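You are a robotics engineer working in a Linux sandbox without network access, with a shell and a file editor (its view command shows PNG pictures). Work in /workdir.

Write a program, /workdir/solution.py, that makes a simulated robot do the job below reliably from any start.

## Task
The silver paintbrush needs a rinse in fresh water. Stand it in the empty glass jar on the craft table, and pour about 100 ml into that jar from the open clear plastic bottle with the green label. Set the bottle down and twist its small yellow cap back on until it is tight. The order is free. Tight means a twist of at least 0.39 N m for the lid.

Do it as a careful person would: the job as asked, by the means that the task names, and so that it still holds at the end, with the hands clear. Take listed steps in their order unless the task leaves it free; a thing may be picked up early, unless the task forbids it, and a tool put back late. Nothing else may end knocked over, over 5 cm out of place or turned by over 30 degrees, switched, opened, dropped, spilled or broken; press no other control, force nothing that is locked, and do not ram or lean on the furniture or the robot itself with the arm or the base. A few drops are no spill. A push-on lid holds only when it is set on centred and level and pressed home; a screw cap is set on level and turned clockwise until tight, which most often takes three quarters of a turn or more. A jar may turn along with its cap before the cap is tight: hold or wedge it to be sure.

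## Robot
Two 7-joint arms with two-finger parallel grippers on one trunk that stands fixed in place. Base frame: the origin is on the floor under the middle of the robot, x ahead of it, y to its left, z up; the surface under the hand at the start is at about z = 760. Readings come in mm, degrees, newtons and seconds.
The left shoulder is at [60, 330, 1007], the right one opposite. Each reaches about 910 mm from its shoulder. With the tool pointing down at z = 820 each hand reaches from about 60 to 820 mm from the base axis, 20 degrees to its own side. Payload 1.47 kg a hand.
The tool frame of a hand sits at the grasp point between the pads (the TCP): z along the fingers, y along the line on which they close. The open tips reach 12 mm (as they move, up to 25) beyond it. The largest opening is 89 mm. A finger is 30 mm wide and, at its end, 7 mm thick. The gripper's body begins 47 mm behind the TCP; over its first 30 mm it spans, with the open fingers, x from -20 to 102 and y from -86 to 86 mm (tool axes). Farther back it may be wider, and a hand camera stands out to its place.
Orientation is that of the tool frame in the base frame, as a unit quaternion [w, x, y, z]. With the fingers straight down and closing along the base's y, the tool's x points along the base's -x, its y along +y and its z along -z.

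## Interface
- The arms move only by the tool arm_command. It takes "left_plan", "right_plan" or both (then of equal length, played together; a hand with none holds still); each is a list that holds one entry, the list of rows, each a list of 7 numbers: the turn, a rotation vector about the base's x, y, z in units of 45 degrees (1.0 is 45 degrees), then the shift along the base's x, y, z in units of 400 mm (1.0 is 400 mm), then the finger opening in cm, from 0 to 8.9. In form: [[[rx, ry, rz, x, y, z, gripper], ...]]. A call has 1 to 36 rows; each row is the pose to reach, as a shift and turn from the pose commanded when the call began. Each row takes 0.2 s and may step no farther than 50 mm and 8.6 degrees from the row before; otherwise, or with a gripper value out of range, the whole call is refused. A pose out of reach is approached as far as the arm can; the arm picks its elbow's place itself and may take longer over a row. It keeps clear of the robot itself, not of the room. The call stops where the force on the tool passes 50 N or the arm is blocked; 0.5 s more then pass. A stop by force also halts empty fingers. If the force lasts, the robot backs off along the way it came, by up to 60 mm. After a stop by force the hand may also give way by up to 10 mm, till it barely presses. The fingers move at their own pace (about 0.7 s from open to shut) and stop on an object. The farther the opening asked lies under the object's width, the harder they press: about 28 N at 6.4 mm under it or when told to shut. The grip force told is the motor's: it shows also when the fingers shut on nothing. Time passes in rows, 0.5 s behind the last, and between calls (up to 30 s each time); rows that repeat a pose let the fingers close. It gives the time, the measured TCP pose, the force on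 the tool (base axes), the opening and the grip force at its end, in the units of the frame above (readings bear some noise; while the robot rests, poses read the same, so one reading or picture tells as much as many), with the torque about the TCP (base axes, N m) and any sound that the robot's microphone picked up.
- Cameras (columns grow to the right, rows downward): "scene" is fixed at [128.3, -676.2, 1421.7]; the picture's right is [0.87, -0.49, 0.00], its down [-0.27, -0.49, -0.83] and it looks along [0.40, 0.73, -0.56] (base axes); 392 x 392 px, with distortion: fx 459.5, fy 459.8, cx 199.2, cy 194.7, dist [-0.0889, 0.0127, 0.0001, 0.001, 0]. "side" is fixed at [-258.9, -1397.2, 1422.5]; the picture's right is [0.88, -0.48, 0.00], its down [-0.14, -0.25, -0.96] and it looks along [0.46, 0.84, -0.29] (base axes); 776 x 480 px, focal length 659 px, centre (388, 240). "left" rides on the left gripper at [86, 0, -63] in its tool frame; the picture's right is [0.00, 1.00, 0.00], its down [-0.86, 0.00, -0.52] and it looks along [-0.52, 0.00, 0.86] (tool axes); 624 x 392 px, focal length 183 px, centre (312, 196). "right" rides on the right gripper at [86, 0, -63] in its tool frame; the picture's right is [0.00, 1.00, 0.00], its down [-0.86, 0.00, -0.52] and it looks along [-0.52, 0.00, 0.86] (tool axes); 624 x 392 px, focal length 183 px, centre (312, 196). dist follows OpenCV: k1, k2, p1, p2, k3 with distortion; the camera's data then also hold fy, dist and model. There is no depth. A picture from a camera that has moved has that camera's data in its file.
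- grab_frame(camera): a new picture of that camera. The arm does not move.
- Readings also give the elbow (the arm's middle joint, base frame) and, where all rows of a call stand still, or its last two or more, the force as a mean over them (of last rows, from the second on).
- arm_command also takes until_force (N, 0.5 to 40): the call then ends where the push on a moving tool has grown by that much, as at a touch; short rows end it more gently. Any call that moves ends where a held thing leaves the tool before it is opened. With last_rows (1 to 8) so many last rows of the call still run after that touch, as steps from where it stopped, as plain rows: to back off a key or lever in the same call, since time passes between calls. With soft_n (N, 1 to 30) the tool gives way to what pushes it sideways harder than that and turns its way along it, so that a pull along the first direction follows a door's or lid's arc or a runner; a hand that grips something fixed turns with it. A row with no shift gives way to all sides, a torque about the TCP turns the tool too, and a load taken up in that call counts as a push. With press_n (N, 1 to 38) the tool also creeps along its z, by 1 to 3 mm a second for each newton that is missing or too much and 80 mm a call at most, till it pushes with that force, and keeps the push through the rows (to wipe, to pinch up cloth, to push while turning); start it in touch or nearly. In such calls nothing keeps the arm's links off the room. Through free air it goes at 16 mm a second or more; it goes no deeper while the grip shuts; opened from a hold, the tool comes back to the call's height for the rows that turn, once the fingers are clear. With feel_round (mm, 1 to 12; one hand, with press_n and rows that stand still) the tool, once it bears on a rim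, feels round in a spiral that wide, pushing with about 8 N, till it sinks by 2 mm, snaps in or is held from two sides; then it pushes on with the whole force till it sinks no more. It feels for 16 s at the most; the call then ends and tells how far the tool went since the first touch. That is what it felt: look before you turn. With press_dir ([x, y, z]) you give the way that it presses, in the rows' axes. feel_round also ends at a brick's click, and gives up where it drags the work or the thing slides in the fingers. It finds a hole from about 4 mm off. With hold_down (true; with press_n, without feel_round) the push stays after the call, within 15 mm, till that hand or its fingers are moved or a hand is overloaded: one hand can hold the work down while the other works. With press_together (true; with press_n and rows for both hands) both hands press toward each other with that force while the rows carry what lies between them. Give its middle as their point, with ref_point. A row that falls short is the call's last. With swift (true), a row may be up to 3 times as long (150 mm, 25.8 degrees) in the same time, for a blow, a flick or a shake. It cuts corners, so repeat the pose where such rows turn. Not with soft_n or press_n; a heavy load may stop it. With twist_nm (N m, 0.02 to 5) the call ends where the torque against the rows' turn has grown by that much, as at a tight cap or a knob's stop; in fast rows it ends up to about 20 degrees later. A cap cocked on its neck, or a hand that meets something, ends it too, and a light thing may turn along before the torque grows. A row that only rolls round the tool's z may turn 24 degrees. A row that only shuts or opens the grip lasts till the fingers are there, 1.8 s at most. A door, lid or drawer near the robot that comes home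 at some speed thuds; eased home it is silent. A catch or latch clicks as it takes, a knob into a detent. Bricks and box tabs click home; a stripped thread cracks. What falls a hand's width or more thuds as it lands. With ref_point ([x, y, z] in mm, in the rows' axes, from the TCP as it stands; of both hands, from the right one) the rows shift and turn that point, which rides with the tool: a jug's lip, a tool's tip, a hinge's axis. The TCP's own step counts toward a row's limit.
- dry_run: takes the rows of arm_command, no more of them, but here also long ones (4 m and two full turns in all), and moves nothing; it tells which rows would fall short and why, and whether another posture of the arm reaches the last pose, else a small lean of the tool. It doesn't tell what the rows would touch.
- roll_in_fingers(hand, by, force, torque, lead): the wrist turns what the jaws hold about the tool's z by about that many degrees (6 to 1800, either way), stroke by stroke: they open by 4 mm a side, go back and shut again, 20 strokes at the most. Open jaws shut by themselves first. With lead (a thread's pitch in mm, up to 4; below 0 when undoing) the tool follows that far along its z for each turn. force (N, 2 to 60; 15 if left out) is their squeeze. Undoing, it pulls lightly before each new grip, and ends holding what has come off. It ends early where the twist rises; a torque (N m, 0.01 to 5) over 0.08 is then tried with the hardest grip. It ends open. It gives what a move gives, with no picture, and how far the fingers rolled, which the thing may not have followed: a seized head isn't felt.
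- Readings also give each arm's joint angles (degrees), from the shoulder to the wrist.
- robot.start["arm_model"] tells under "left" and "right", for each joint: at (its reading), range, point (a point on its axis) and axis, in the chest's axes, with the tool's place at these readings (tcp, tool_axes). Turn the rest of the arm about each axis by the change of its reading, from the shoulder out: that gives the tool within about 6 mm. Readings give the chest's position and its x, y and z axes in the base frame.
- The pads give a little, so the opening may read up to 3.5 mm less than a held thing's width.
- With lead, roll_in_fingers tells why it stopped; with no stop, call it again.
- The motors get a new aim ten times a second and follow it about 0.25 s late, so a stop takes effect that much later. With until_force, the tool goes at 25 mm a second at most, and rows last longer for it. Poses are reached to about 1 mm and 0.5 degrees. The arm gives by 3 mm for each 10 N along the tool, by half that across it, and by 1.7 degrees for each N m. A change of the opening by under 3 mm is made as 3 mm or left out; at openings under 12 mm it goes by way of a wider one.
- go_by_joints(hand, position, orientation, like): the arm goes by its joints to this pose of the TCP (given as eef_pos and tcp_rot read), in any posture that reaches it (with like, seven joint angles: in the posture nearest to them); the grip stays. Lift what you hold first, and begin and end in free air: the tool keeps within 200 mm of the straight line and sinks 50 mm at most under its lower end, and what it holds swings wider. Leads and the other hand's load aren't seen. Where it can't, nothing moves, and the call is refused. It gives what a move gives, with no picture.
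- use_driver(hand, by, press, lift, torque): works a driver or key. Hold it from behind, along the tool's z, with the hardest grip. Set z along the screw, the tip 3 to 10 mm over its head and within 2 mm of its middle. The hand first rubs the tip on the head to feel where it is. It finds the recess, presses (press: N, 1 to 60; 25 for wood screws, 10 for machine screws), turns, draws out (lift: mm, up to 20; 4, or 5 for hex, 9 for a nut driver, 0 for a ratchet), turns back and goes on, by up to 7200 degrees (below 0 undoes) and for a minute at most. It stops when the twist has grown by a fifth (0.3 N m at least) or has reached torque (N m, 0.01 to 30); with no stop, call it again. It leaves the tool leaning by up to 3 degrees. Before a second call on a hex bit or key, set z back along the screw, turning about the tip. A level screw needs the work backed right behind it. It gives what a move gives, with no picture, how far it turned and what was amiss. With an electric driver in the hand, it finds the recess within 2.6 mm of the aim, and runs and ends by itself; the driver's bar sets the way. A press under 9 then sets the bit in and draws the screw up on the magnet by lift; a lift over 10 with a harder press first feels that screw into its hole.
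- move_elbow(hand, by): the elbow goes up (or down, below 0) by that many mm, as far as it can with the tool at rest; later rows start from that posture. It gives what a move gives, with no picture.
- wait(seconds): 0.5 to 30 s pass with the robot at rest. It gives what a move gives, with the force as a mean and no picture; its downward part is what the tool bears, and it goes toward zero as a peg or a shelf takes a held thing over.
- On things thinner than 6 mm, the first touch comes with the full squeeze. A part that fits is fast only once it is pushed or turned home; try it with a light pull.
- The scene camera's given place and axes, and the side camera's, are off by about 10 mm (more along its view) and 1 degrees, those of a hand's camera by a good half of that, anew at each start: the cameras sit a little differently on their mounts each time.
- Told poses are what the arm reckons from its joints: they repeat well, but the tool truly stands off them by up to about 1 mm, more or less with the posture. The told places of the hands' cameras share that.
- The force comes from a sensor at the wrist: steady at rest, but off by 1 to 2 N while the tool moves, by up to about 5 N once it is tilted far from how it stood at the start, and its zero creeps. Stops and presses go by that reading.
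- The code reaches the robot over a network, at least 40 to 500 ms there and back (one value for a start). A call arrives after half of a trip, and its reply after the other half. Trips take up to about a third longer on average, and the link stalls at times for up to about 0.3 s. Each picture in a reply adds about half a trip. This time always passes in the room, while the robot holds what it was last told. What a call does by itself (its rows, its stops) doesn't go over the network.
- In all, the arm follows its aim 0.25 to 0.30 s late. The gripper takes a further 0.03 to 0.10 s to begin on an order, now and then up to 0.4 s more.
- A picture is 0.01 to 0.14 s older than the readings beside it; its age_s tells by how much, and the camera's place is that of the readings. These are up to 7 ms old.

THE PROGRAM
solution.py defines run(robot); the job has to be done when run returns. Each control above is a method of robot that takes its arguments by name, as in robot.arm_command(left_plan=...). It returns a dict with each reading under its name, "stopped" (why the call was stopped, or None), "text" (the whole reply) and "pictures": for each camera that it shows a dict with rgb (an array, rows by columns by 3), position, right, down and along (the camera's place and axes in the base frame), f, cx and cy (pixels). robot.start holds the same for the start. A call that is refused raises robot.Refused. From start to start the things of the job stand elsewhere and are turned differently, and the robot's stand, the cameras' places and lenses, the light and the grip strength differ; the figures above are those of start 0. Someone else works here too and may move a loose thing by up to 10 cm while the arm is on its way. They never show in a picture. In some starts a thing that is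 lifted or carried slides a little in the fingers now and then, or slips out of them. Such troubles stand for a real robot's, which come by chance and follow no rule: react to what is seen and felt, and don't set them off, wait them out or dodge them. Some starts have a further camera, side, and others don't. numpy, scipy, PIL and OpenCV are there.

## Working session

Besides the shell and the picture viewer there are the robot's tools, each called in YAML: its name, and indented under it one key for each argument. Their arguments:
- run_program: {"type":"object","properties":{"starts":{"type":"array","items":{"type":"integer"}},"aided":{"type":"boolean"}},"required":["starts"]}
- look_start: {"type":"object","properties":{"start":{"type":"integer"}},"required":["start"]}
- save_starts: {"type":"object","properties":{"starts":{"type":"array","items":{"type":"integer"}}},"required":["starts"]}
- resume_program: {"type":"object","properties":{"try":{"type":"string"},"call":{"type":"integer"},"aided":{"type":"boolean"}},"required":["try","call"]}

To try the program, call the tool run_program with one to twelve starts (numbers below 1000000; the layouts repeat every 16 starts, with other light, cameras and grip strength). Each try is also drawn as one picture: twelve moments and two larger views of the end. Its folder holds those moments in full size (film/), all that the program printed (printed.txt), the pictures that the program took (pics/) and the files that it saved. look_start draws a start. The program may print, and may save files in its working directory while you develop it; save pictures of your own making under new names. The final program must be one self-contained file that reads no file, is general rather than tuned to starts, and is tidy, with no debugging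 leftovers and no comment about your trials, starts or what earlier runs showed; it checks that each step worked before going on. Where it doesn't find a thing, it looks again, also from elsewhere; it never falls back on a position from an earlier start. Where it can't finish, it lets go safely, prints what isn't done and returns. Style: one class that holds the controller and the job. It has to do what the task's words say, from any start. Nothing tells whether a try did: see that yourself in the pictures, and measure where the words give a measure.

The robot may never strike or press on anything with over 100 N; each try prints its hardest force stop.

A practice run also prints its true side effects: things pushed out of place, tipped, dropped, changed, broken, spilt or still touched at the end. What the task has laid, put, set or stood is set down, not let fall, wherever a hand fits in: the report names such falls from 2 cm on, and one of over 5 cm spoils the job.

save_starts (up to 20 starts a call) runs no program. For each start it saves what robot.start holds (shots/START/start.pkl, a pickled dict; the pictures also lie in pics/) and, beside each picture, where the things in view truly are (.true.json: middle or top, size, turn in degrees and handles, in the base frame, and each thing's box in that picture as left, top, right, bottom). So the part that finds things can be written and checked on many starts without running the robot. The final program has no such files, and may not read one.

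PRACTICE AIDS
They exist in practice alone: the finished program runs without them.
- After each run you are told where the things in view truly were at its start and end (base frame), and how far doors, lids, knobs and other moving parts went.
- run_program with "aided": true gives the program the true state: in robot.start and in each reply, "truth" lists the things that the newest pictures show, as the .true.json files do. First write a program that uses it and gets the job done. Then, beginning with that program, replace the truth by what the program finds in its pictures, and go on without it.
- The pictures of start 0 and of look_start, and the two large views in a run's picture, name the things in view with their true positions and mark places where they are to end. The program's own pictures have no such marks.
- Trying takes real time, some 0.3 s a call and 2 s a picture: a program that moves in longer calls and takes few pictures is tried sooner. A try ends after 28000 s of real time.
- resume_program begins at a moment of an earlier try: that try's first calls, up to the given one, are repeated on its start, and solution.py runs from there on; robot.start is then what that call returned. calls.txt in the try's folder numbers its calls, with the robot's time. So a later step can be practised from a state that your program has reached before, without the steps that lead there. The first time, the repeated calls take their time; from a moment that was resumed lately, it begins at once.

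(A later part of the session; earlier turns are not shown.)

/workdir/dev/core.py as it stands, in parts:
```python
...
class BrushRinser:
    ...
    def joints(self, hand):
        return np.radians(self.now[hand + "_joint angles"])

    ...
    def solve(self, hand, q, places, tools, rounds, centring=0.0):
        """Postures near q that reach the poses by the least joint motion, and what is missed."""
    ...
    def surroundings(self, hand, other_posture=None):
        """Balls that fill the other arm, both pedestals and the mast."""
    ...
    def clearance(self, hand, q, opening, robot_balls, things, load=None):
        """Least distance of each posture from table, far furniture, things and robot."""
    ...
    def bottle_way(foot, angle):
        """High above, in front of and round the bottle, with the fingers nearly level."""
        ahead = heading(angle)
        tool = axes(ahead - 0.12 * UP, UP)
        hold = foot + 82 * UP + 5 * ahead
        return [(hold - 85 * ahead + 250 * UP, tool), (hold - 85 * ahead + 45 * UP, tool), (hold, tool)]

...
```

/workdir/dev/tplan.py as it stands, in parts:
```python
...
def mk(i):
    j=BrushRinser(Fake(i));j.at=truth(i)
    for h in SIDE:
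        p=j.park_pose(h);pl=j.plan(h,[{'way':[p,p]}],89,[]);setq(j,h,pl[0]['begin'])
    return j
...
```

```bash
cd /workdir; ls -la . dev; cat dev/core.py
```

```text
.:
total 36
drwxr-xr-x  7 agent agent 4096 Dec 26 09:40 .
drwxr-xr-x 22 root  root  4096 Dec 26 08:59 ..
drwxr-xr-x  2 agent agent 4096 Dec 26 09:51 dev
drwxr-xr-x  2 agent agent 4096 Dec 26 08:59 pics
drwxr-xr-x  6 agent agent 4096 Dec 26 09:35 runs
drwxr-xr-x 38 agent agent 4096 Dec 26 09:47 shots
-rw-r--r--  1 agent agent 3516 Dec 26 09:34 solution.py
drwxr-xr-x  3 agent agent 4096 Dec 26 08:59 start0

dev:
total 10376
drwxr-xr-x 2 agent agent    4096 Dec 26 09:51 .
drwxr-xr-x 7 agent agent    4096 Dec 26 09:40 ..
-rw-r--r-- 1 agent agent    2581 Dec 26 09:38 base.py
-rw-r--r-- 1 agent agent   22576 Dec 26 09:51 core.py
-rw-r--r-- 1 agent agent    6317 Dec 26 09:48 fing.pkl
-rw-r--r-- 1 agent agent     953 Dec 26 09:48 fing.py
-rw-r--r-- 1 agent agent    3059 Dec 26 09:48 fing2.py
-rw-r--r-- 1 agent agent    3214 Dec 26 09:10 kin.py
-rw-r--r-- 1 agent agent 2450757 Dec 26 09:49 m.png
-rw-r--r-- 1 agent agent     757 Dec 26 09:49 maps.py
-rw-r--r-- 1 agent agent     627 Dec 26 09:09 mont.py
-rw-r--r-- 1 agent agent     930 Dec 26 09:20 rect.py
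-rw-r--r-- 1 agent agent 4233537 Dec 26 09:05 rights.png
-rw-r--r-- 1 agent agent 3857309 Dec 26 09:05 scenes.png
-rw-r--r-- 1 agent agent     810 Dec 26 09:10 t1.py
-rw-r--r-- 1 agent agent    1686 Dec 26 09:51 tplan.py
"""Pour 100 ml of water into the jar, cap the bottle and stand the paintbrush in the jar.

Lengths are in mm, angles in degrees unless said otherwise, and a pose is (position, axes).
"""
import cv2
import numpy as np
from scipy.ndimage import gaussian_filter, map_coordinates
from scipy.optimize import least_squares
from scipy.spatial.transform import Rotation

UP = np.array([0.0, 0.0, 1.0])
SIDE = {"left": 1, "right": -1}
OTHER = {"left": "right", "right": "left"}
TABLE = 760.0
OPEN = 89.0

# The things of the job.
DOSE = 100.0
BOTTLE_OUTLINE = ([0, 130, 187, 194, 195, 202, 203, 213], [32, 32, 13, 13, 16, 16, 13, 13])
LIP_HEIGHT, LIP_RADIUS = 213.0, 12.0
JAR_HEIGHT = 100.0
BRUSH_LENGTH = 213.0
SOLIDS = {"bottle": [(33, 145), (25, 170), (18, 218)], "jar": [(44, 101)]}

# Balls (x, y, z, radius) that fill a hand, in its tool frame.
HAND = np.array([
    [0, 36, -72, 24], [0, -36, -72, 24], [0, 0, -72, 26], [0, 22, -105, 36], [0, -22, -105, 36],
    [0, 0, -140, 43], [0, 0, -175, 45], [0, 0, -212, 48], [0, 0, -250, 50],
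    [-45, 0, -115, 26], [87, 0, -64, 20], [62, 0, -100, 15]], float)
FINGER = np.array([[7, 4, 12, 9], [-7, 4, 12, 9], [0, 8, -12, 15], [0, 20, -32, 15]], float)

# The hand camera's nominal mount, and the outline of one open finger, in the tool frame.
MOUNT = np.array([86.2, 0.0, -63.2])
MOUNT_AXES = np.array([[0, 1, 0], [-0.8563, 0, -0.5165], [-0.5165, 0, 0.8563]])
FINGER_EDGES = np.array([
    [[-14.74, -44.4, 9], [-14.74, -44.4, -18]], [[10, -44.4, 13.3], [-10, -44.4, 13.3]],
    [[15.58, -49.3, 12.2], [15.58, -46, 12.2]], [[15.58, -51.2, 0], [15.58, -51.2, 10]],
    [[8.24, -57.71, -22], [8.24, -57.71, -7]], [[8.66, -73.3, -42], [8.66, -67.33, -36]]])


def unit(v):
    return v / np.linalg.norm(v, axis=-1, keepdims=True)


def heading(angle):
    a = np.radians(angle)
    return np.stack([np.cos(a), np.sin(a), np.zeros_like(a)], -1)


def turn(axis, angle):
    return Rotation.from_rotvec(unit(axis) * np.radians(angle)).as_matrix()


def axes(along, camera_side):
    """Tool axes with the fingers along one direction and the camera toward another."""
    z = unit(along)
    x = unit(camera_side - z * (camera_side @ z))
    return np.column_stack([x, np.cross(z, x), z])


def sample(image, uv):
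    return map_coordinates(image, [uv[..., 1], uv[..., 0]], order=1, mode="nearest")


class BrushRinser:
    def __init__(self, robot):
        self.robot = robot
        self.now = robot.start
        self.aim = {hand: self.pose(hand) for hand in SIDE}
        self.opening = {hand: self.now[hand + "_gripper_width"] for hand in SIDE}
        self.model = robot.start["arm_model"]
        self.chest = np.array(robot.start["chest position"])
        self.mount_error = {hand: np.zeros(6) for hand in SIDE}
        self.camera_shift = {}
        for hand in SIDE:
            place, tool = self.pose(hand)
            told = robot.start["pictures"][hand]["position"]
            self.camera_shift[hand] = place + tool @ MOUNT - told
        self.at = {}
        self.poured = 0.0

    # ---------------------------------------------------------------- moving

    def call(self, control, **arguments):
        reply = getattr(self.robot, control)(**arguments)
        if "t" in reply:
            self.now = reply
        return reply

    def pose(self, hand):
        tool = Rotation.from_quat(self.now[hand + "_tcp_rot"], scalar_first=True).as_matrix()
        return np.array(self.now[hand + "_eef_pos"], float), tool

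    def joints(self, hand):
        return np.radians(self.now[hand + "_joint angles"])

    def width(self, hand):
        return self.now[hand + "_gripper_width"]

    def rows(self, hand, poses, origin):
        return [[*Rotation.from_matrix(tool @ origin[1].T).as_rotvec(degrees=True) / 45,
                 *(place - origin[0]) / 400, self.opening[hand] / 10] for place, tool in poses]

    def move(self, hand, poses, step=45.0, swing=8.0, **stops):
        """Go through the poses in straight lines; tell whether the move ran to its end."""
        way = [self.aim[hand]]
        for place, tool in poses:
            start, start_tool = way[-1]
            spin = Rotation.from_matrix(tool @ start_tool.T).as_rotvec()
            count = int(max(np.linalg.norm(place - start) / step,
                            np.degrees(np.linalg.norm(spin)) / swing)) + 1
            way += [(start + (place - start) * k / count,
                     Rotation.from_rotvec(spin * k / count).as_matrix() @ start_tool)
                    for k in range(1, count + 1)]
        for first in range(1, len(way), 36):
            part = way[first:first + 36]
            plan = {hand + "_plan": [self.rows(hand, part, self.aim[hand])]}
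            if self.call("arm_command", **plan, **stops)["stopped"]:
                self.aim[hand] = self.pose(hand)
                return False
            self.aim[hand] = part[-1]
        return True

    def go(self, hand, poses, **pace):
        """A move through free air, which has to arrive."""
        if not self.move(hand, poses, **pace):
            raise RuntimeError(f"the {hand} hand was stopped: {self.now['stopped']}")
        if np.linalg.norm(self.pose(hand)[0] - poses[-1][0]) > 6:
            self.aim[hand] = self.pose(hand)
            raise RuntimeError(f"the {hand} hand fell short")

    def shifted(self, hand, shift):
        return self.aim[hand][0] + shift, self.aim[hand][1]

    def grip(self, hand, opening):
        self.opening[hand] = opening
        self.move(hand, [self.aim[hand]])
        return self.width(hand)

    def lift_force(self, hand, seconds=0.5):
        return self.call("wait", seconds=seconds)[hand + "_mean force"][2]

    # ---------------------------------------------------------------- planning

    def chain(self, hand, q):
        """TCP, tool axes, joint points and joint axes for many postures (radians) at once."""
        model = self.model[hand]
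        spin = np.tile(np.eye(3), (len(q), 1, 1))
        shift = np.tile(self.chest, (len(q), 1))
        points, hinges = [], []
        for angle, point, axis in zip((q - np.radians(model["at"])).T,
                                      np.array(model["point"]), unit(np.array(model["axis"]))):
            points.append(spin @ point + shift)
            hinges.append(spin @ axis)
            spin = spin @ Rotation.from_rotvec(angle[:, None] * axis).as_matrix()
            shift = points[-1] - spin @ point
        return (spin @ model["tcp"] + shift, spin @ np.transpose(model["tool_axes"]),
                np.stack(points, 1), np.stack(hinges, 1))

    def solve(self, hand, q, places, tools, rounds, centring=0.0):
        """Postures near q that reach the poses by the least joint motion, and what is missed."""
        low, high = np.radians(self.model[hand]["range"]).T
        for _ in range(rounds):
            tcp, tool, points, hinges = self.chain(hand, q)
            spin = Rotation.from_matrix(tools @ tool.transpose(0, 2, 1)).as_rotvec()
            miss = np.concatenate([(places - tcp) / 300, spin], 1)
            rates = np.concatenate([np.cross(hinges, tcp[:, None] - points) / 300, hinges], 2)
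            pull = -centring * ((2 * q - low - high) / (high - low)) ** 5
            rest = miss - np.einsum("nji,nj->ni", rates, pull)
            gram = rates.transpose(0, 2, 1) @ rates + 1e-3 * np.eye(6)
            change = pull + (rates @ np.linalg.solve(gram, rest[..., None]))[..., 0]
            change /= np.maximum(1, np.abs(change).max(1, keepdims=True) / 0.4)
            q = np.clip(q + change, low, high)
        return q, np.abs(miss).max(1)

    def balls(self, hand, q, opening):
        """Centres and radii of balls that fill fingers, hand, forearm and upper arm."""
        tcp, tool, points, hinges = self.chain(hand, q)
        finger = FINGER + [0, opening / 2, 0, 0]
        parts = np.vstack([finger, finger * [1, -1, 1, 1], HAND])
        near = tcp[:, None] + parts[:, :3] @ tool.transpose(0, 2, 1)
        shoulder, elbow, wrist = points[:, 1], points[:, 3], points[:, 5]
        bend = elbow + (wrist - elbow) * 0.05
        bend = wrist + hinges[:, 4] * np.sum((bend - wrist) * hinges[:, 4], 1, keepdims=True)
        arm = [wrist + (bend - wrist) * k for k in (0, 0.2, 0.4, 0.6, 0.8)]
        arm += [elbow + (shoulder - elbow) * k for k in (0, 0.3, 0.6)]
        radii = np.r_[parts[:, 3], 56, 52, 52, 55, 62, 85, 75, 75]
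        return np.concatenate([near, np.stack(arm, 1)], 1), radii

    def surroundings(self, hand, other_posture=None):
        """Balls that fill the other arm, both pedestals and the mast."""
        other = OTHER[hand]
        q = self.joints(other) if other_posture is None else other_posture
        centres, radii = self.balls(other, q[None], self.opening[other])
        fixed = [[60, 330 * side, z, 75] for side in (1, -1) for z in (800, 900, 1000)]
        fixed += [[-100, 0, z, 50] for z in range(800, 1500, 80)]
        return np.vstack([np.column_stack([centres[0], radii]), fixed])

    def clearance(self, hand, q, opening, robot_balls, things, load=None):
        """Least distance of each posture from table, far furniture, things and robot."""
        centres, radii = self.balls(hand, q, opening)
        out = np.hypot(centres[..., 0], centres[..., 1])
        height = centres[..., 2] - TABLE
        clutter = np.where(out > 780, 65, 28)
        gaps = [(height - radii - clutter)[:, 2 * len(FINGER):],
                np.where(height + radii > 440, 780, 880) - out - radii]
        if load is not None:
            centres = np.concatenate([load[..., :3], centres], 1)
            radii = np.r_[load[0, :, 3], radii]
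        for name in things:
            out = np.linalg.norm(centres[..., :2] - self.at[name][:2], axis=-1)
            for radius, top in SOLIDS[name]:
                over = np.maximum(centres[..., 2] - TABLE - top, 0)
                gaps.append(np.hypot(np.maximum(out - radius, 0), over) - radii)
        outer = centres[:, :-2]
        squares = (np.sum(outer ** 2, -1)[..., None] + np.sum(robot_balls[:, :3] ** 2, -1)
                   - 2 * outer @ robot_balls[:, :3].T)
        gaps.append((np.sqrt(np.abs(squares)) - robot_balls[:, 3]).min(-1) - radii[:-2])
        return np.min([gap.min(1) for gap in gaps], 0)

    def plan(self, hand, options, opening, things, other_posture=None, on_the_spot=False):
        """Rank the options, each a way through poses, with the posture to begin it in.

        An option may carry a load (balls in the tool frame) from its pose number "loaded" on.
        """
        current = self.joints(hand)
        low, high = np.radians(self.model[hand]["range"]).T
        robot_balls = self.surroundings(hand, other_posture)
        places = np.array([[pose[0] for pose in option["way"]] for option in options])
        tools = np.array([[pose[1] for pose in option["way"]] for option in options])
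        loads = np.array([option.get("load", [[0, 0, -100, 1]]) for option in options], float)

        if on_the_spot:
            which = np.arange(len(options))
            q, miss = self.solve(hand, np.tile(current, (len(which), 1)), places[:, 0], tools[:, 0], 6)
        else:
            _, firsts, entry = np.unique(np.c_[places[:, 0], tools[:, 0].reshape(-1, 9)].round(3),
                                         axis=0, return_index=True, return_inverse=True)
            seeds = np.array([current] + [np.radians([base, 10, 0, 110, roll, 80, spin])
                                          for base in (-40, 40) for roll in (-100, 0, 100)
                                          for spin in (-120, 0, 120)])
            goal = np.repeat(firsts, len(seeds))
            q = np.tile(seeds, (len(firsts), 1))
            q, _ = self.solve(hand, q, places[goal, 0], tools[goal, 0], 20, centring=0.25)
            q, miss = self.solve(hand, q, places[goal, 0], tools[goal, 0], 4)
            grouped = q.reshape(len(firsts), len(seeds), 7)
            alike = np.abs(grouped[:, :, None] - grouped[:, None]).max(-1) < 0.35
            alike &= (miss < 0.01).reshape(len(firsts), 1, len(seeds))
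            miss[np.tril(alike, -1).any(-1).ravel()] = 1
            everything = [name for name in SOLIDS if name in self.at]
            start_gap = self.clearance(hand, current[None], self.opening[hand], robot_balls, everything)
            for share in np.linspace(0.1, 1, 10):
                gap = self.clearance(hand, current + share * (q - current), self.opening[hand],
                                     robot_balls, everything)
                miss[gap < min(20, start_gap[0] - 2)] = 1
            pick = (entry.reshape(-1, 1) * len(seeds) + np.arange(len(seeds))).ravel()
            which = np.repeat(np.arange(len(options)), len(seeds))
            q, miss = q[pick], miss[pick]

        q, which = q[miss < 0.01], which[miss < 0.01]
        begin = q.copy()
        worst = np.tile([1e3, 1e3, 0.0], (len(q), 1))
        for leg in range(1, places.shape[1]):
            shift = places[:, leg] - places[:, leg - 1]
            spin = Rotation.from_matrix(tools[:, leg] @ tools[:, leg - 1].transpose(0, 2, 1)).as_rotvec()
            size = np.maximum(np.linalg.norm(shift, axis=1) / 40, np.linalg.norm(spin, axis=1) / 0.17)
            count = int(size[which].max(initial=0)) + 1
            for k in range(1, count + 1):
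                if not len(q):
                    return []
                place = (places[:, leg - 1] + shift * k / count)[which]
                tool = (Rotation.from_rotvec(spin * k / count).as_matrix() @ tools[:, leg - 1])[which]
                before = q
                q, miss = self.solve(hand, q, place, tool, 3)
                load = None
                if leg > options[0].get("loaded", np.inf):
                    load = loads[which]
                    load[..., :3] = place[:, None] + load[..., :3] @ tool.transpose(0, 2, 1)
                gap = self.clearance(hand, q, opening, robot_balls, things, load)
                slack = np.degrees(np.minimum(q - low, high - q))
                slack[:, 3] = np.minimum(slack[:, 3], np.degrees(q[:, 3]) - 32)
                rate = np.abs(q - before).max(1) / np.maximum(size[which] / count, 0.1)
                worst = np.c_[np.minimum(worst[:, 0], gap), np.minimum(worst[:, 1], slack.min(1)),
                              np.maximum(worst[:, 2], rate)]
                fine = (miss < 0.01) & (gap > 1) & (slack.min(1) > 2)
                q, which, begin, worst = q[fine], which[fine], begin[fine], worst[fine]
        cost = (6 * np.maximum(0, 1 - worst[:, 0] / 30) ** 2 + 4 * np.maximum(0, 1 - worst[:, 1] / 25) ** 2
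                + 3 * worst[:, 2] + 0.12 * np.abs(begin - current).sum(1))
        ranked = [dict(options[i], hand=hand, begin=start, end=end, worst=low_marks,
                       cost=c + options[i].get("cost", 0))
                  for i, start, end, c, low_marks in zip(which, begin, q, cost, worst)]
        return sorted(ranked, key=lambda plan: plan["cost"])

    def enter(self, plans):
        """Take up the first pose of the best plan that the robot agrees to; return that plan."""
        for plan in sorted(plans, key=lambda plan: plan["cost"])[:8]:
            hand, way = plan["hand"], plan["way"]
            quaternion = Rotation.from_matrix(way[0][1]).as_quat(scalar_first=True)
            try:
                self.call("go_by_joints", hand=hand, position=way[0][0].tolist(),
                          orientation=quaternion.tolist(), like=np.degrees(plan["begin"]).tolist())
            except self.robot.Refused:
                continue
            self.aim[hand] = way[0]
            if self.now["stopped"]:
                self.aim[hand] = self.pose(hand)
                raise RuntimeError(f"the {hand} hand was stopped: {self.now['stopped']}")
            trial = {hand + "_plan": [self.rows(hand, way[1:], way[0])]}
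            if "fall short" not in self.call("dry_run", **trial)["text"]:
                return plan
        raise RuntimeError("no clear way was found")

    def park_pose(self, hand):
        side = SIDE[hand]
        return np.array([330.0, 470.0 * side, 1150.0]), axes(-UP, heading(180 + 65 * side))

    def park(self, hand):
        pose = self.park_pose(hand)
        if np.linalg.norm(self.aim[hand][0] - pose[0]) > 5:
            self.enter(self.plan(hand, [{"way": [pose, pose]}], self.opening[hand], []))

    # ---------------------------------------------------------------- ways

    @staticmethod
    def bottle_way(foot, angle):
        """High above, in front of and round the bottle, with the fingers nearly level."""
        ahead = heading(angle)
        tool = axes(ahead - 0.12 * UP, UP)
        hold = foot + 82 * UP + 5 * ahead
        return [(hold - 85 * ahead + 250 * UP, tool), (hold - 85 * ahead + 45 * UP, tool), (hold, tool)]

    @staticmethod
    def pour_pose(jar, angle, tilt):
        """The pose that tips the bottle forward with its lip low over the jar's middle."""
        ahead = heading(angle)
        back = np.interp(tilt, [0, 45, 85], [60, 6, 9])
        heights = np.arange(LIP_HEIGHT + 1)
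        along, across = heights - LIP_HEIGHT, np.interp(heights, *BOTTLE_OUTLINE) - LIP_RADIUS
        sin, cos = np.sin(np.radians(tilt)), np.cos(np.radians(tilt))
        spare = np.interp(tilt, [0, 40, 70], [35, 30, 14])
        floor = np.interp(along * sin + across * cos - back, [-100, -52], [45, JAR_HEIGHT + spare])
        lip = jar - back * ahead + np.max(floor - along * cos + across * sin) * UP
        tip = turn(np.cross(UP, ahead), tilt)
        reach = (LIP_HEIGHT - 82) * UP + (LIP_RADIUS - 5) * ahead
        return lip - tip @ reach, tip @ axes(ahead - 0.12 * UP, UP)

    def pour_plans(self):
        options = []
        pours = {angle: [self.pour_pose(self.at["jar"], angle, tilt) for tilt in (0, 25, 50, 75, 100)]
                 for angle in range(0, 360, 15)}
        for angle in range(0, 360, 15):
            way = self.bottle_way(self.at["bottle"], angle)
            hold, tool = way[-1]
            load = [[*tool.T @ (self.at["bottle"] + height * UP - hold), radius]
                    for height, radius in ((30, 33), (75, 33), (120, 33), (160, 22))]
            for swing in range(-150, 151, 15):
                pour = pours[(angle + swing) % 360]
                options.append({"way": way + [(hold + 140 * UP, tool)] + pour, "load": load, "loaded": 2,
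                                "angle": angle, "pour": angle + swing, "cost": abs(swing) / 150})
        return [plan for hand in SIDE for plan in self.plan(hand, options, OPEN, ["jar"])]

    @staticmethod
    def top_way(place, angle, lean, high):
        """Down onto a cap whose underside is at the place, with the hand leaning toward its camera."""
        side = heading(angle)
        tool = axes(-UP - np.tan(np.radians(lean)) * side, side)
        sin, cos = np.sin(np.radians(lean)), np.cos(np.radians(lean))
        hold = place + (1.5 + 15 * sin * cos) * UP - 25.3 * tool[:, 2]
        top = np.r_[(hold - 140 * tool[:, 2])[:2], TABLE + high]
        return [(top, tool), (hold - 45 * tool[:, 2], tool), (hold, tool)]

    def cap_plans(self, hand):
        options = [{"way": self.top_way(self.at["cap"], angle, lean, 330), "angle": angle, "lean": lean,
                    "cost": lean / 6} for angle in range(0, 360, 15) for lean in (0, 12, 24)]
        return self.plan(hand, options, 52, list(SOLIDS))

    def neck_plans(self, hand, lean, **how):
        neck = self.at["bottle"] + (LIP_HEIGHT - 10) * UP
        options = []
        for angle in range(0, 360, 15):
            way = self.top_way(neck, angle, lean, 360)
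            options.append({"way": way + self.top_way(neck, angle, 0, 360)[2:], "angle": angle})
        return self.plan(hand, options, 48, ["jar"], **how)

    def hold_plans(self, hand, **how):
        options = [{"way": self.bottle_way(self.at["bottle"], angle), "angle": angle}
                   for angle in range(0, 360, 15)]
        return self.plan(hand, options, OPEN, ["jar"], **how)

    @staticmethod
    def brush_grip(end, along, lean, roll, side):
        """The pose that pinches the brush's handle; along points from its end to the bristles."""
        level = unit(along * [1, 1, 0])
        tool = turn(level, roll) @ axes(-UP + np.tan(np.radians(lean)) * level, -side * level)
        spot = end + 55 * along
        sink = 15 * abs(tool[2, 0]) + 22 * abs(tool[2, 1])
        tips = max(spot[2] - 9, TABLE + 1.5 + sink)
        return spot + tool[:, 2] * ((tips - spot[2]) / tool[2, 2] - 25.3), tool

    def stand_way(self, tip, along, camera, angle):
        """Into the jar with a brush whose tip and direction are given in the tool frame."""
        out = heading(angle)
        poses = []
        for lean, across, height in ((20, -10, 245), (20, -10, 120), (26, -26, 35), (33, -29, 8)):
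            down = -np.sin(np.radians(lean)) * out - np.cos(np.radians(lean)) * UP
            tool = axes(down, camera * out) @ axes(along, np.array([0.0, 0.0, 1.0])).T
            poses.append((self.at["jar"] + across * out + height * UP - tool @ tip, tool))
        place, tool = poses[-1]
        return poses + [(place - 45 * tool[:, 2], tool), (place - 60 * tool[:, 2] + 190 * UP, tool)]

    def brush_plans(self, hand):
        end, along = self.at["brush"]
        options = []
        inward = unit((np.array([60.0, 330.0 * SIDE[hand], 0.0]) - end) * [1, 1, 0])
        for lean in (0, 15, 30, -15):
            for roll in (0, 12, -12):
                for side in (1, -1):
                    hold, tool = self.brush_grip(end, along, lean, roll, side)
                    tip, shaft = tool.T @ (end + BRUSH_LENGTH * along - hold), tool.T @ along
                    load = [[*tip - shaft * k, 6] for k in range(0, 220, 35)]
                    for rise, pull in ((240, 0), (130, 130), (200, 60)):
                        raised = hold + rise * UP + (pull > 100) * 0 * inward
                        top = np.r_[(hold + (60 + pull) * inward)[:2], TABLE + 310]
                        way = [(top, tool), (raised, tool), (hold + 70 * UP, tool), (hold, tool),
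                               (raised, tool), (top, tool)]
                        for angle in range(0, 360, 20):
                            options.append({
                                "way": way + self.stand_way(tip, shaft, 1, angle), "load": load, "loaded": 3,
                                "grip": (lean, roll, side), "angle": angle,
                                "cost": abs(lean) / 30 + abs(roll) / 8})
        return self.plan(hand, options, 30, ["bottle"])
```

```bash
cd /workdir; cat dev/tplan.py; cat dev/base.py; cat solution.py | tail -120
```

```text
import sys,pickle,json,glob,time,numpy as np
from core import *
np.set_printoptions(precision=0,suppress=True,linewidth=200)
class Fake:
    def __init__(s,i): s.start=pickle.load(open(f'/workdir/shots/{i}/start.pkl','rb'))
def truth(i):
    T={}
    for f in glob.glob(f'/workdir/shots/{i}/pics/*.true.json'):
        for o in json.load(open(f))['things']:T[o['name']]=o
    return at_from(T)
def at_from(T):
    at={k:np.r_[T[n]['centre'][:2],760.] for k,n in (('jar','rinsing jar'),('bottle','water bottle'),('cap','lid')) if n in T}
    if 'round paintbrush' in T:
        b=T['round paintbrush'];t=np.radians(b['tilt']);d=heading(b['yaw'])*np.cos(t)+UP*np.sin(t)
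        at['brush']=(np.array(b['centre'])-106.5*d,d)
    return at
def setq(j,h,q): j.now=dict(j.now);j.now[h+'_joint angles']=np.degrees(q)
def mk(i):
    j=BrushRinser(Fake(i));j.at=truth(i)
    for h in SIDE:
        p=j.park_pose(h);pl=j.plan(h,[{'way':[p,p]}],89,[]);setq(j,h,pl[0]['begin'])
    return j
def sh(pl,*keys):
    if not pl:return 'NONE'
    p=min(pl,key=lambda p:p['cost']);return f"{p['hand'][0]} n={len(pl)} c={p['cost']:.1f} {[p[k] for k in keys]} w={p['worst']*[1,1,10]}"
if __name__=='__main__':
    for i in range(16):
        t=time.time();j=mk(i)
        if i<2:print(j.now['left_joint angles'],j.now['right_joint angles'])
        print(i,'POUR',sh(j.pour_plans(),'angle','pour'),round(time.time()-t,1))
        for h in SIDE:
            print('    CAP',sh(j.cap_plans(h),'angle','lean'),'| NECK',sh(j.neck_plans(h,0),'angle'),'| HOLD',sh(j.hold_plans(OTHER[h]),'angle'))
        t=time.time();print('    BRUSH',[sh(j.brush_plans(h),'grip','angle') for h in SIDE],round(time.time()-t,1))
import numpy as np, pickle, time, os
from scipy.spatial.transform import Rotation as Rot
np.set_printoptions(precision=2,suppress=True,linewidth=200)
Z=np.array([0,0,1.])
def dirv(a):return np.array([np.cos(np.radians(a)),np.sin(np.radians(a)),0])
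def turn(ax,deg):
    ax=np.array(ax,float);return Rot.from_rotvec(ax/np.linalg.norm(ax)*np.radians(deg)).as_matrix()
def pose(r,h):
    return np.array(r[h+'_eef_pos'],float), Rot.from_quat(r[h+'_tcp_rot'],scalar_first=True).as_matrix()
def tool(z,x):
    z=np.array(z,float);z/=np.linalg.norm(z);x=np.array(x,float);x-=z*(x@z);x/=np.linalg.norm(x)
    return np.c_[x,np.cross(z,x),z]
D=tool([0,0,-1],[-1,0,0])
class B:
    def __init__(s,robot):
        s.r=robot;s.last=robot.start;s.g={h:(8.9 if s.last[h+'_gripper_force']<5 else 0) for h in ('left','right')};s.log=[]
        s.cmd={h:pose(s.last,h) for h in s.g}
    def show(s,tag,h):
        l=s.last;print(tag,h,l['t'],(l['stopped'] or '')[:70],l[h+'_eef_pos'],'F',l.get(h+'_mean force',l[h+'_wrist_force']),'M',l[h+'_moment'],'w',l[h+'_gripper_width'],l[h+'_gripper_force'],l[h+'_joint angles'] if tag!='W' else '',[x for x in l['text'].split('\n') if not x.startswith(('left','right','t:','chest','stopped in'))] or '')
    def path(s,h,poses,step=45,ang=8,hold=0,**k):
        p0,R0=s.cmd[h];pa,Ra=p0,R0;rows=[]
        for p,R in poses:
            p=np.array(p,float);d=p-pa;w=Rot.from_matrix(R@Ra.T).as_rotvec()
            n=int(max(1,np.ceil(np.linalg.norm(d)/step),np.ceil(np.degrees(np.linalg.norm(w))/ang)))
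            for i in range(1,n+1):
                Ri=Rot.from_rotvec(w*i/n).as_matrix()@Ra
                rows.append([*(Rot.from_matrix(Ri@R0.T).as_rotvec(degrees=True)/45),*((pa+d*i/n-p0)/400),s.g[h]])
            pa,Ra=p,R
        rows+=[rows[-1]]*hold
        s.last=s.r.arm_command(**{h+'_plan':[rows]},**k)
        s.cmd[h]=(pa,Ra) if not s.last['stopped'] and 'press_n' not in k else pose(s.last,h)
        s.show('GO',h);return s.last
    def go(s,h,p,R,**k): return s.path(h,[(p,R)],**k)
    def grip(s,h,g):
        s.g[h]=g;s.last=s.r.arm_command(**{h+'_plan':[[[0,0,0,0,0,0,g]]]});s.show('GRIP',h)
    def wait(s,h,t):
        s.last=s.r.wait(seconds=t);s.show('W',h);return np.array(s.last[h+'_mean force'])
    def pic(s,c):
        r=s.r.grab_frame(camera=c)
        s.log.append((c,{k:v for k,v in s.last.items() if k!='pictures'},dict(r['pictures'][c]),r.get('truth')))
        print('PIC',c,[t for t in r.get('truth',[]) if t['name'] in('water bottle','lid')])
        return r
    def save(s): pickle.dump(s.log,open('log.pkl','wb'))
import numpy as np, pickle, time, os
from scipy.spatial.transform import Rotation as Rot
np.set_printoptions(precision=2,suppress=True,linewidth=200)
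Z=np.array([0,0,1.])
def dirv(a):return np.array([np.cos(np.radians(a)),np.sin(np.radians(a)),0])
def turn(ax,deg):
    ax=np.array(ax,float);return Rot.from_rotvec(ax/np.linalg.norm(ax)*np.radians(deg)).as_matrix()
def pose(r,h):
    return np.array(r[h+'_eef_pos'],float), Rot.from_quat(r[h+'_tcp_rot'],scalar_first=True).as_matrix()
def tool(z,x):
    z=np.array(z,float);z/=np.linalg.norm(z);x=np.array(x,float);x-=z*(x@z);x/=np.linalg.norm(x)
    return np.c_[x,np.cross(z,x),z]
D=tool([0,0,-1],[-1,0,0])
class B:
    def __init__(s,robot):
        s.r=robot;s.last=robot.start;s.g={h:(8.9 if s.last[h+'_gripper_force']<5 else 0) for h in ('left','right')};s.log=[]
        s.cmd={h:pose(s.last,h) for h in s.g}
    def show(s,tag,h):
        l=s.last;print(tag,h,l['t'],l['stopped'],l[h+'_eef_pos'],'F',l.get(h+'_mean force',l[h+'_wrist_force']),'M',l[h+'_moment'],'w',l[h+'_gripper_width'],l[h+'_gripper_force'],l[h+'_joint angles'] if tag!='W' else '',[x for x in l['text'].split('\n') if not x.startswith(('left','right','t:','chest'))] or '')
    def path(s,h,poses,step=45,ang=8,hold=0,**k):
        p0,R0=s.cmd[h];pa,Ra=p0,R0;rows=[]
        for p,R in poses:
            p=np.array(p,float);d=p-pa;w=Rot.from_matrix(R@Ra.T).as_rotvec()
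            n=int(max(1,np.ceil(np.linalg.norm(d)/step),np.ceil(np.degrees(np.linalg.norm(w))/ang)))
            for i in range(1,n+1):
                Ri=Rot.from_rotvec(w*i/n).as_matrix()@Ra
                rows.append([*(Rot.from_matrix(Ri@R0.T).as_rotvec(degrees=True)/45),*((pa+d*i/n-p0)/400),s.g[h]])
            pa,Ra=p,R
        rows+=[rows[-1]]*hold
        s.last=s.r.arm_command(**{h+'_plan':[rows]},**k)
        s.cmd[h]=(pa,Ra) if not s.last['stopped'] and 'press_n' not in k else pose(s.last,h)
        s.show('GO',h);return s.last
    def go(s,h,p,R,**k): return s.path(h,[(p,R)],**k)
    def grip(s,h,g):
        s.g[h]=g;s.last=s.r.arm_command(**{h+'_plan':[[[0,0,0,0,0,0,g]]]});s.show('GRIP',h)
    def wait(s,h,t):
        s.last=s.r.wait(seconds=t);s.show('W',h);return np.array(s.last[h+'_mean force'])
    def pic(s,c):
        r=s.r.grab_frame(camera=c)
        s.log.append((c,{k:v for k,v in s.last.items() if k!='pictures'},dict(r['pictures'][c]),r.get('truth')))
        print('PIC',c,[t for t in r.get('truth',[]) if t['name'] in('water bottle','lid')])
        return r
    def save(s): pickle.dump(s.log,open('log.pkl','wb'))
def run(robot):
    b=B(robot);h='left';c='right'
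    Bo=np.array([421,-47,760.]);C=np.array([350,70,760.])
    b.go(h,[400,380,1150],D)
    T=np.array([420,-300,760.])
    b.go(c,T+Z*250,D);b.go(c,T+Z*35,D)
    for g in (8.9,6,4.4,3.0,1.2,0):
        b.grip(c,g);b.go(c,T+Z*5,D,step=2,until_force=3);b.go(c,T+Z*32,D)
    b.go(c,T+Z*330,D);b.grip(c,5.0)
    R=turn(Z,-30)@D
    b.go(c,C+Z*330,R);b.go(c,C+Z*60,R);b.pic(c);b.go(c,C+Z*26,R,step=10);b.pic(c)
    b.grip(c,0);b.pic(c);b.go(c,C+Z*60,R);b.go(c,C+Z*330,R);b.pic(c)
    b.go(c,[400,-250,1090],D)
    az=-100;d=dirv(az);R=tool(d-0.12*Z,Z);G=Bo+Z*85+d*6
    b.go(h,G-d*110+Z*200,R);b.go(h,G-d*110,R)
    b.go(h,G,R,step=25);b.grip(h,0)
    b.go(c,Bo+Z*300,D);b.pic(c);b.go(c,Bo+Z*246,D);b.pic(c);b.pic(h)
    b.go(c,Bo+Z*220,D,step=1.5,until_force=4);print(b.last['text']);b.pic(c)
    r=robot.roll_in_fingers(hand=c,by=720,force=20,torque=0.5,lead=3);print(r['text']);b.last=r
    b.pic(c)
    b.save()
```

View /workdir/start0/pics/000_side.png

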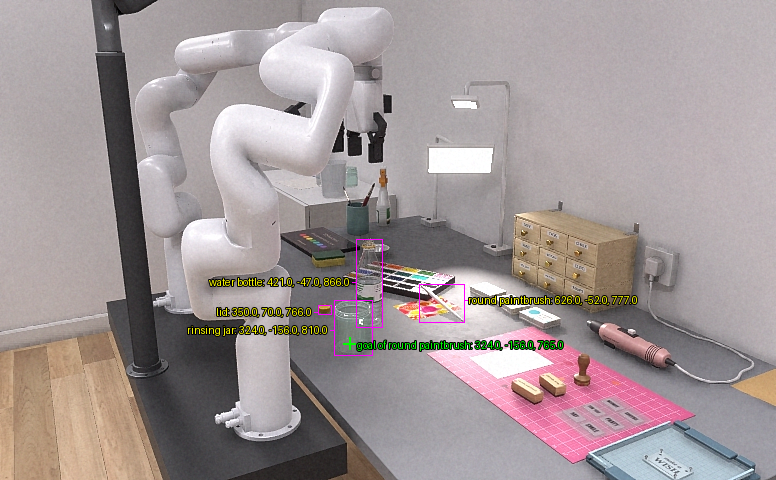

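View /workdir/start0/pics/000_right.png

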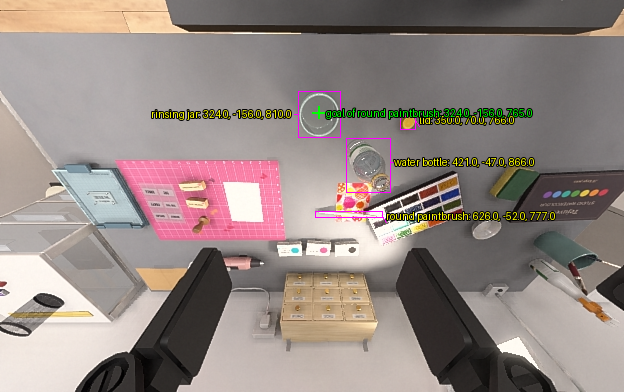

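```bash
cd /workdir/dev; cat > t2.py <<'E'
from tplan import *
j=mk(0)
print(j.model['left']['range'])
h='left'
for ang in (260,300,0):
    way=j.bottle_way(j.at['bottle'],ang)
    seeds=np.array([j.joints(h)] + [np.radians([base, 10, 0, 110, roll, 80, spin]) for base in (-40, 40) for roll in (-100, 0, 100) for spin in (-120, 0, 120)])
    for p,R in way:
        P=np.tile(p,(len(seeds),1));T=np.tile(R,(len(seeds),1,1))
        q,_=j.solve(h,seeds,P,T,20,0.25);q,m=j.solve(h,q,P,T,4)
        g=j.clearance(h,q,89,j.surroundings(h),['jar'])
        print(ang,p);print(np.c_[np.degrees(q),m*1000,g][m<0.01][:8])
E
python3 t2.py
```

```text
[[-175.0, 175.0], [-116.0, 118.0], [-175.0, 175.0], [-3.0, 181.0], [-175.0, 175.0], [-95.0, 178.0], [-175.0, 175.0]]
260 [ 435.   32. 1092.]
[[   8.   -3.    1.  129.   83.   87. -126.    0.  145.]
 [ -15.   -3.   22.  129.   84.   89. -126.    0.  145.]
 [ -17.   -4.   25.  129.   84.   89. -126.    0.  145.]
 [   2.   -3.    6.  129.   84.   88. -126.    0.  145.]
 [ -19.   -4.   26.  129.   84.   89. -126.    0.  145.]
 [ -15.   -3.   23.  129.   84.   89. -126.    0.  145.]
 [ 109.  -73.  -76.  136.   14.   34.  -85.    0.  140.]
 [ 135.  -56. -103.  102. -143.  -52.   74.    0.  130.]]
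260 [435.  32. 887.]
[[   9.   23.    0.  130.   86.   84. -153.    0.   42.]
 [ -21.   27.   32.  130.   79.   73. -152.    0.   42.]
 [ -20.   27.   31.  130.   79.   73. -152.    0.   42.]
 [  -2.   24.   12.  130.   83.   80. -153.    0.   42.]
 [ -17.   26.   28.  130.   80.   74. -152.    0.   42.]
 [ -10.   25.   20.  130.   82.   77. -153.    0.   42.]
 [  86.  115.  -79.  136. -150.  149.  -80.    0.   -1.]
 [ 112.  -96. -104.  137.  -20.   30.  -88.    0.   42.]]
260 [420. -52. 842.]
[[  16.   32.    5.  126.   96.   77. -158.    0.   -3.]
 [ -12.   38.   36.  126.   87.   61. -158.    0.   -3.]
 [  -9.   37.   33.  126.   88.   63. -159.    0.   -3.]
 [   9.   32.   13.  126.   94.   73. -158.    0.   -3.]
 [  -6.   36.   29.  126.   89.   65. -159.    0.   -3.]
 [   1.   34.   21.  126.   92.   69. -159.    0.   -3.]
 [ 100.  114.  -74.  132. -156.  135.  -89.    0.   -4.]
 [  13.   60.    5.  105.  -88.  -77.   15.    0.  -45.]]
300 [ 381.   22. 1092.]
[[  -1.  -47.   33.  160.  129.   50. -117.    0.  109.]
 [ -13.  -55.   43.  161.  131.   59. -109.    0.   97.]
 [ 107.  -58.  -59.  168.   14.  -39.  -57.    0.   66.]
 [ 102.  -73.  -69.  151. -147.   15.   84.    0.  124.]
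 [ -12.  -54.   42.  161.  131.   58. -110.    0.  102.]
 [   3.  -45.   30.  159.  129.   47. -120.    0.  111.]
 [  84.  -47.  -43.  148.  159.   11.  170.    0.  124.]
 [ -10.  -53.   41.  161.  130.   57. -111.    0.  103.]]
300 [381.  22. 887.]
[[  17.    0.   12.  164.  147.   70. -172.    0.   42.]
 [  -7.    0.   36.  164.  147.   70. -172.    0.   42.]
 [ 135.  -80. -121.  165.  -30.  -61.  -73.    0.   42.]
 [  -3.    0.   33.  164.  147.   70. -172.    0.   42.]
 [   8.    0.   21.  164.  147.   70. -172.    0.   42.]
 [  -8.    0.   37.  164.  147.   70. -172.    0.   42.]
 [  -8.    0.   37.  164.  147.   70. -172.    0.   42.]
 [  36.    0.   -7.  164.  147.   70. -172.    0.   42.]]
300 [424. -51. 842.]
[[  41.   20.   -3.  148.  156.   72. -174.    0.   -3.]
 [ -33.   50.   62.  143.  147.   50.  149.    0.   -3.]
 [  36.   20.    1.  147.  156.   72. -175.    3.   -3.]
 [ -36.   55.   64.  142.  147.   47.  144.    0.   -3.]
 [ 126.   79.  -66.  149. -169.   82. -111.    0.  -63.]
 [  52.   21.  -14.  148.  158.   74. -171.    0.   -3.]
 [ 153.  -85. -123.  146.  -29.  -62.  -69.    0.   -3.]
 [  60.   21.  -21.  148.  159.   75. -168.    0.   -3.]]
0 [ 341.  -47. 1092.]
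[[-18. -93.  78. 143.  33.  25.  49.   0. -32.]
 [-14. -79.  75. 145.   0.  21.  72.   0. -11.]
 [ -7. -56.  69. 141. -48.  31. 108.   0.  22.]
 [-18. -94.  78. 143.  35.  26.  47.   0. -34.]
 [-16. -87.  77. 144.  21.  22.  58.   0. -22.]
 [ -7. -56.  70. 141. -48.  31. 107.   0.  22.]
 [-33. -53.  99. 114. 134. -43. -66.   0. -62.]
 [-36. -43. 107. 116. 121. -50. -56.   0. -44.]]
0 [341. -47. 887.]
[[-48. -67. 131. 118. 121. -45. -24.   0. -87.]
 [-19. -85. 103. 146.  -8.  16. 109.   0. -25.]
 [-25. -61. 103. 141. -57.  30. 144.   0. -36.]
 [-42. -75. 123. 116. 137. -38. -37.   0. -79.]
 [-16. -95. 107. 145.  22.  17.  87.   0. -12.]
 [-23. -70. 101. 143. -45.  23. 135.   0. -37.]
 [-39. -82. 115. 113. 152. -34. -51.   0. -83.]
 [-42. -75. 123. 116. 136. -38. -37.   0. -79.]]
0 [426. -47. 842.]
[[ -53.  -88.  122.  109.  136.  -28.  -31.    0.  -57.]
 [ -36.  -93.  107.  138.  -13.    4.  118.    0.  -64.]
 [  19.   44.   52.  134. -125.  104.  150.    0.   -3.]
 [ -51.  -92.  117.  107.  149.  -26.  -43.    0.  -59.]
 [ -33. -104.  113.  136.   40.    7.   76.    0.  -50.]
 [ -41.  -81.  105.  134.  -56.   12.  151.    0.  -60.]
 [ -52.  -89.  120.  108.  139.  -28.  -34.    0.  -58.]
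 [ -14.  111.   71.  138.  158.  127.   91.    0.   -3.]]
```

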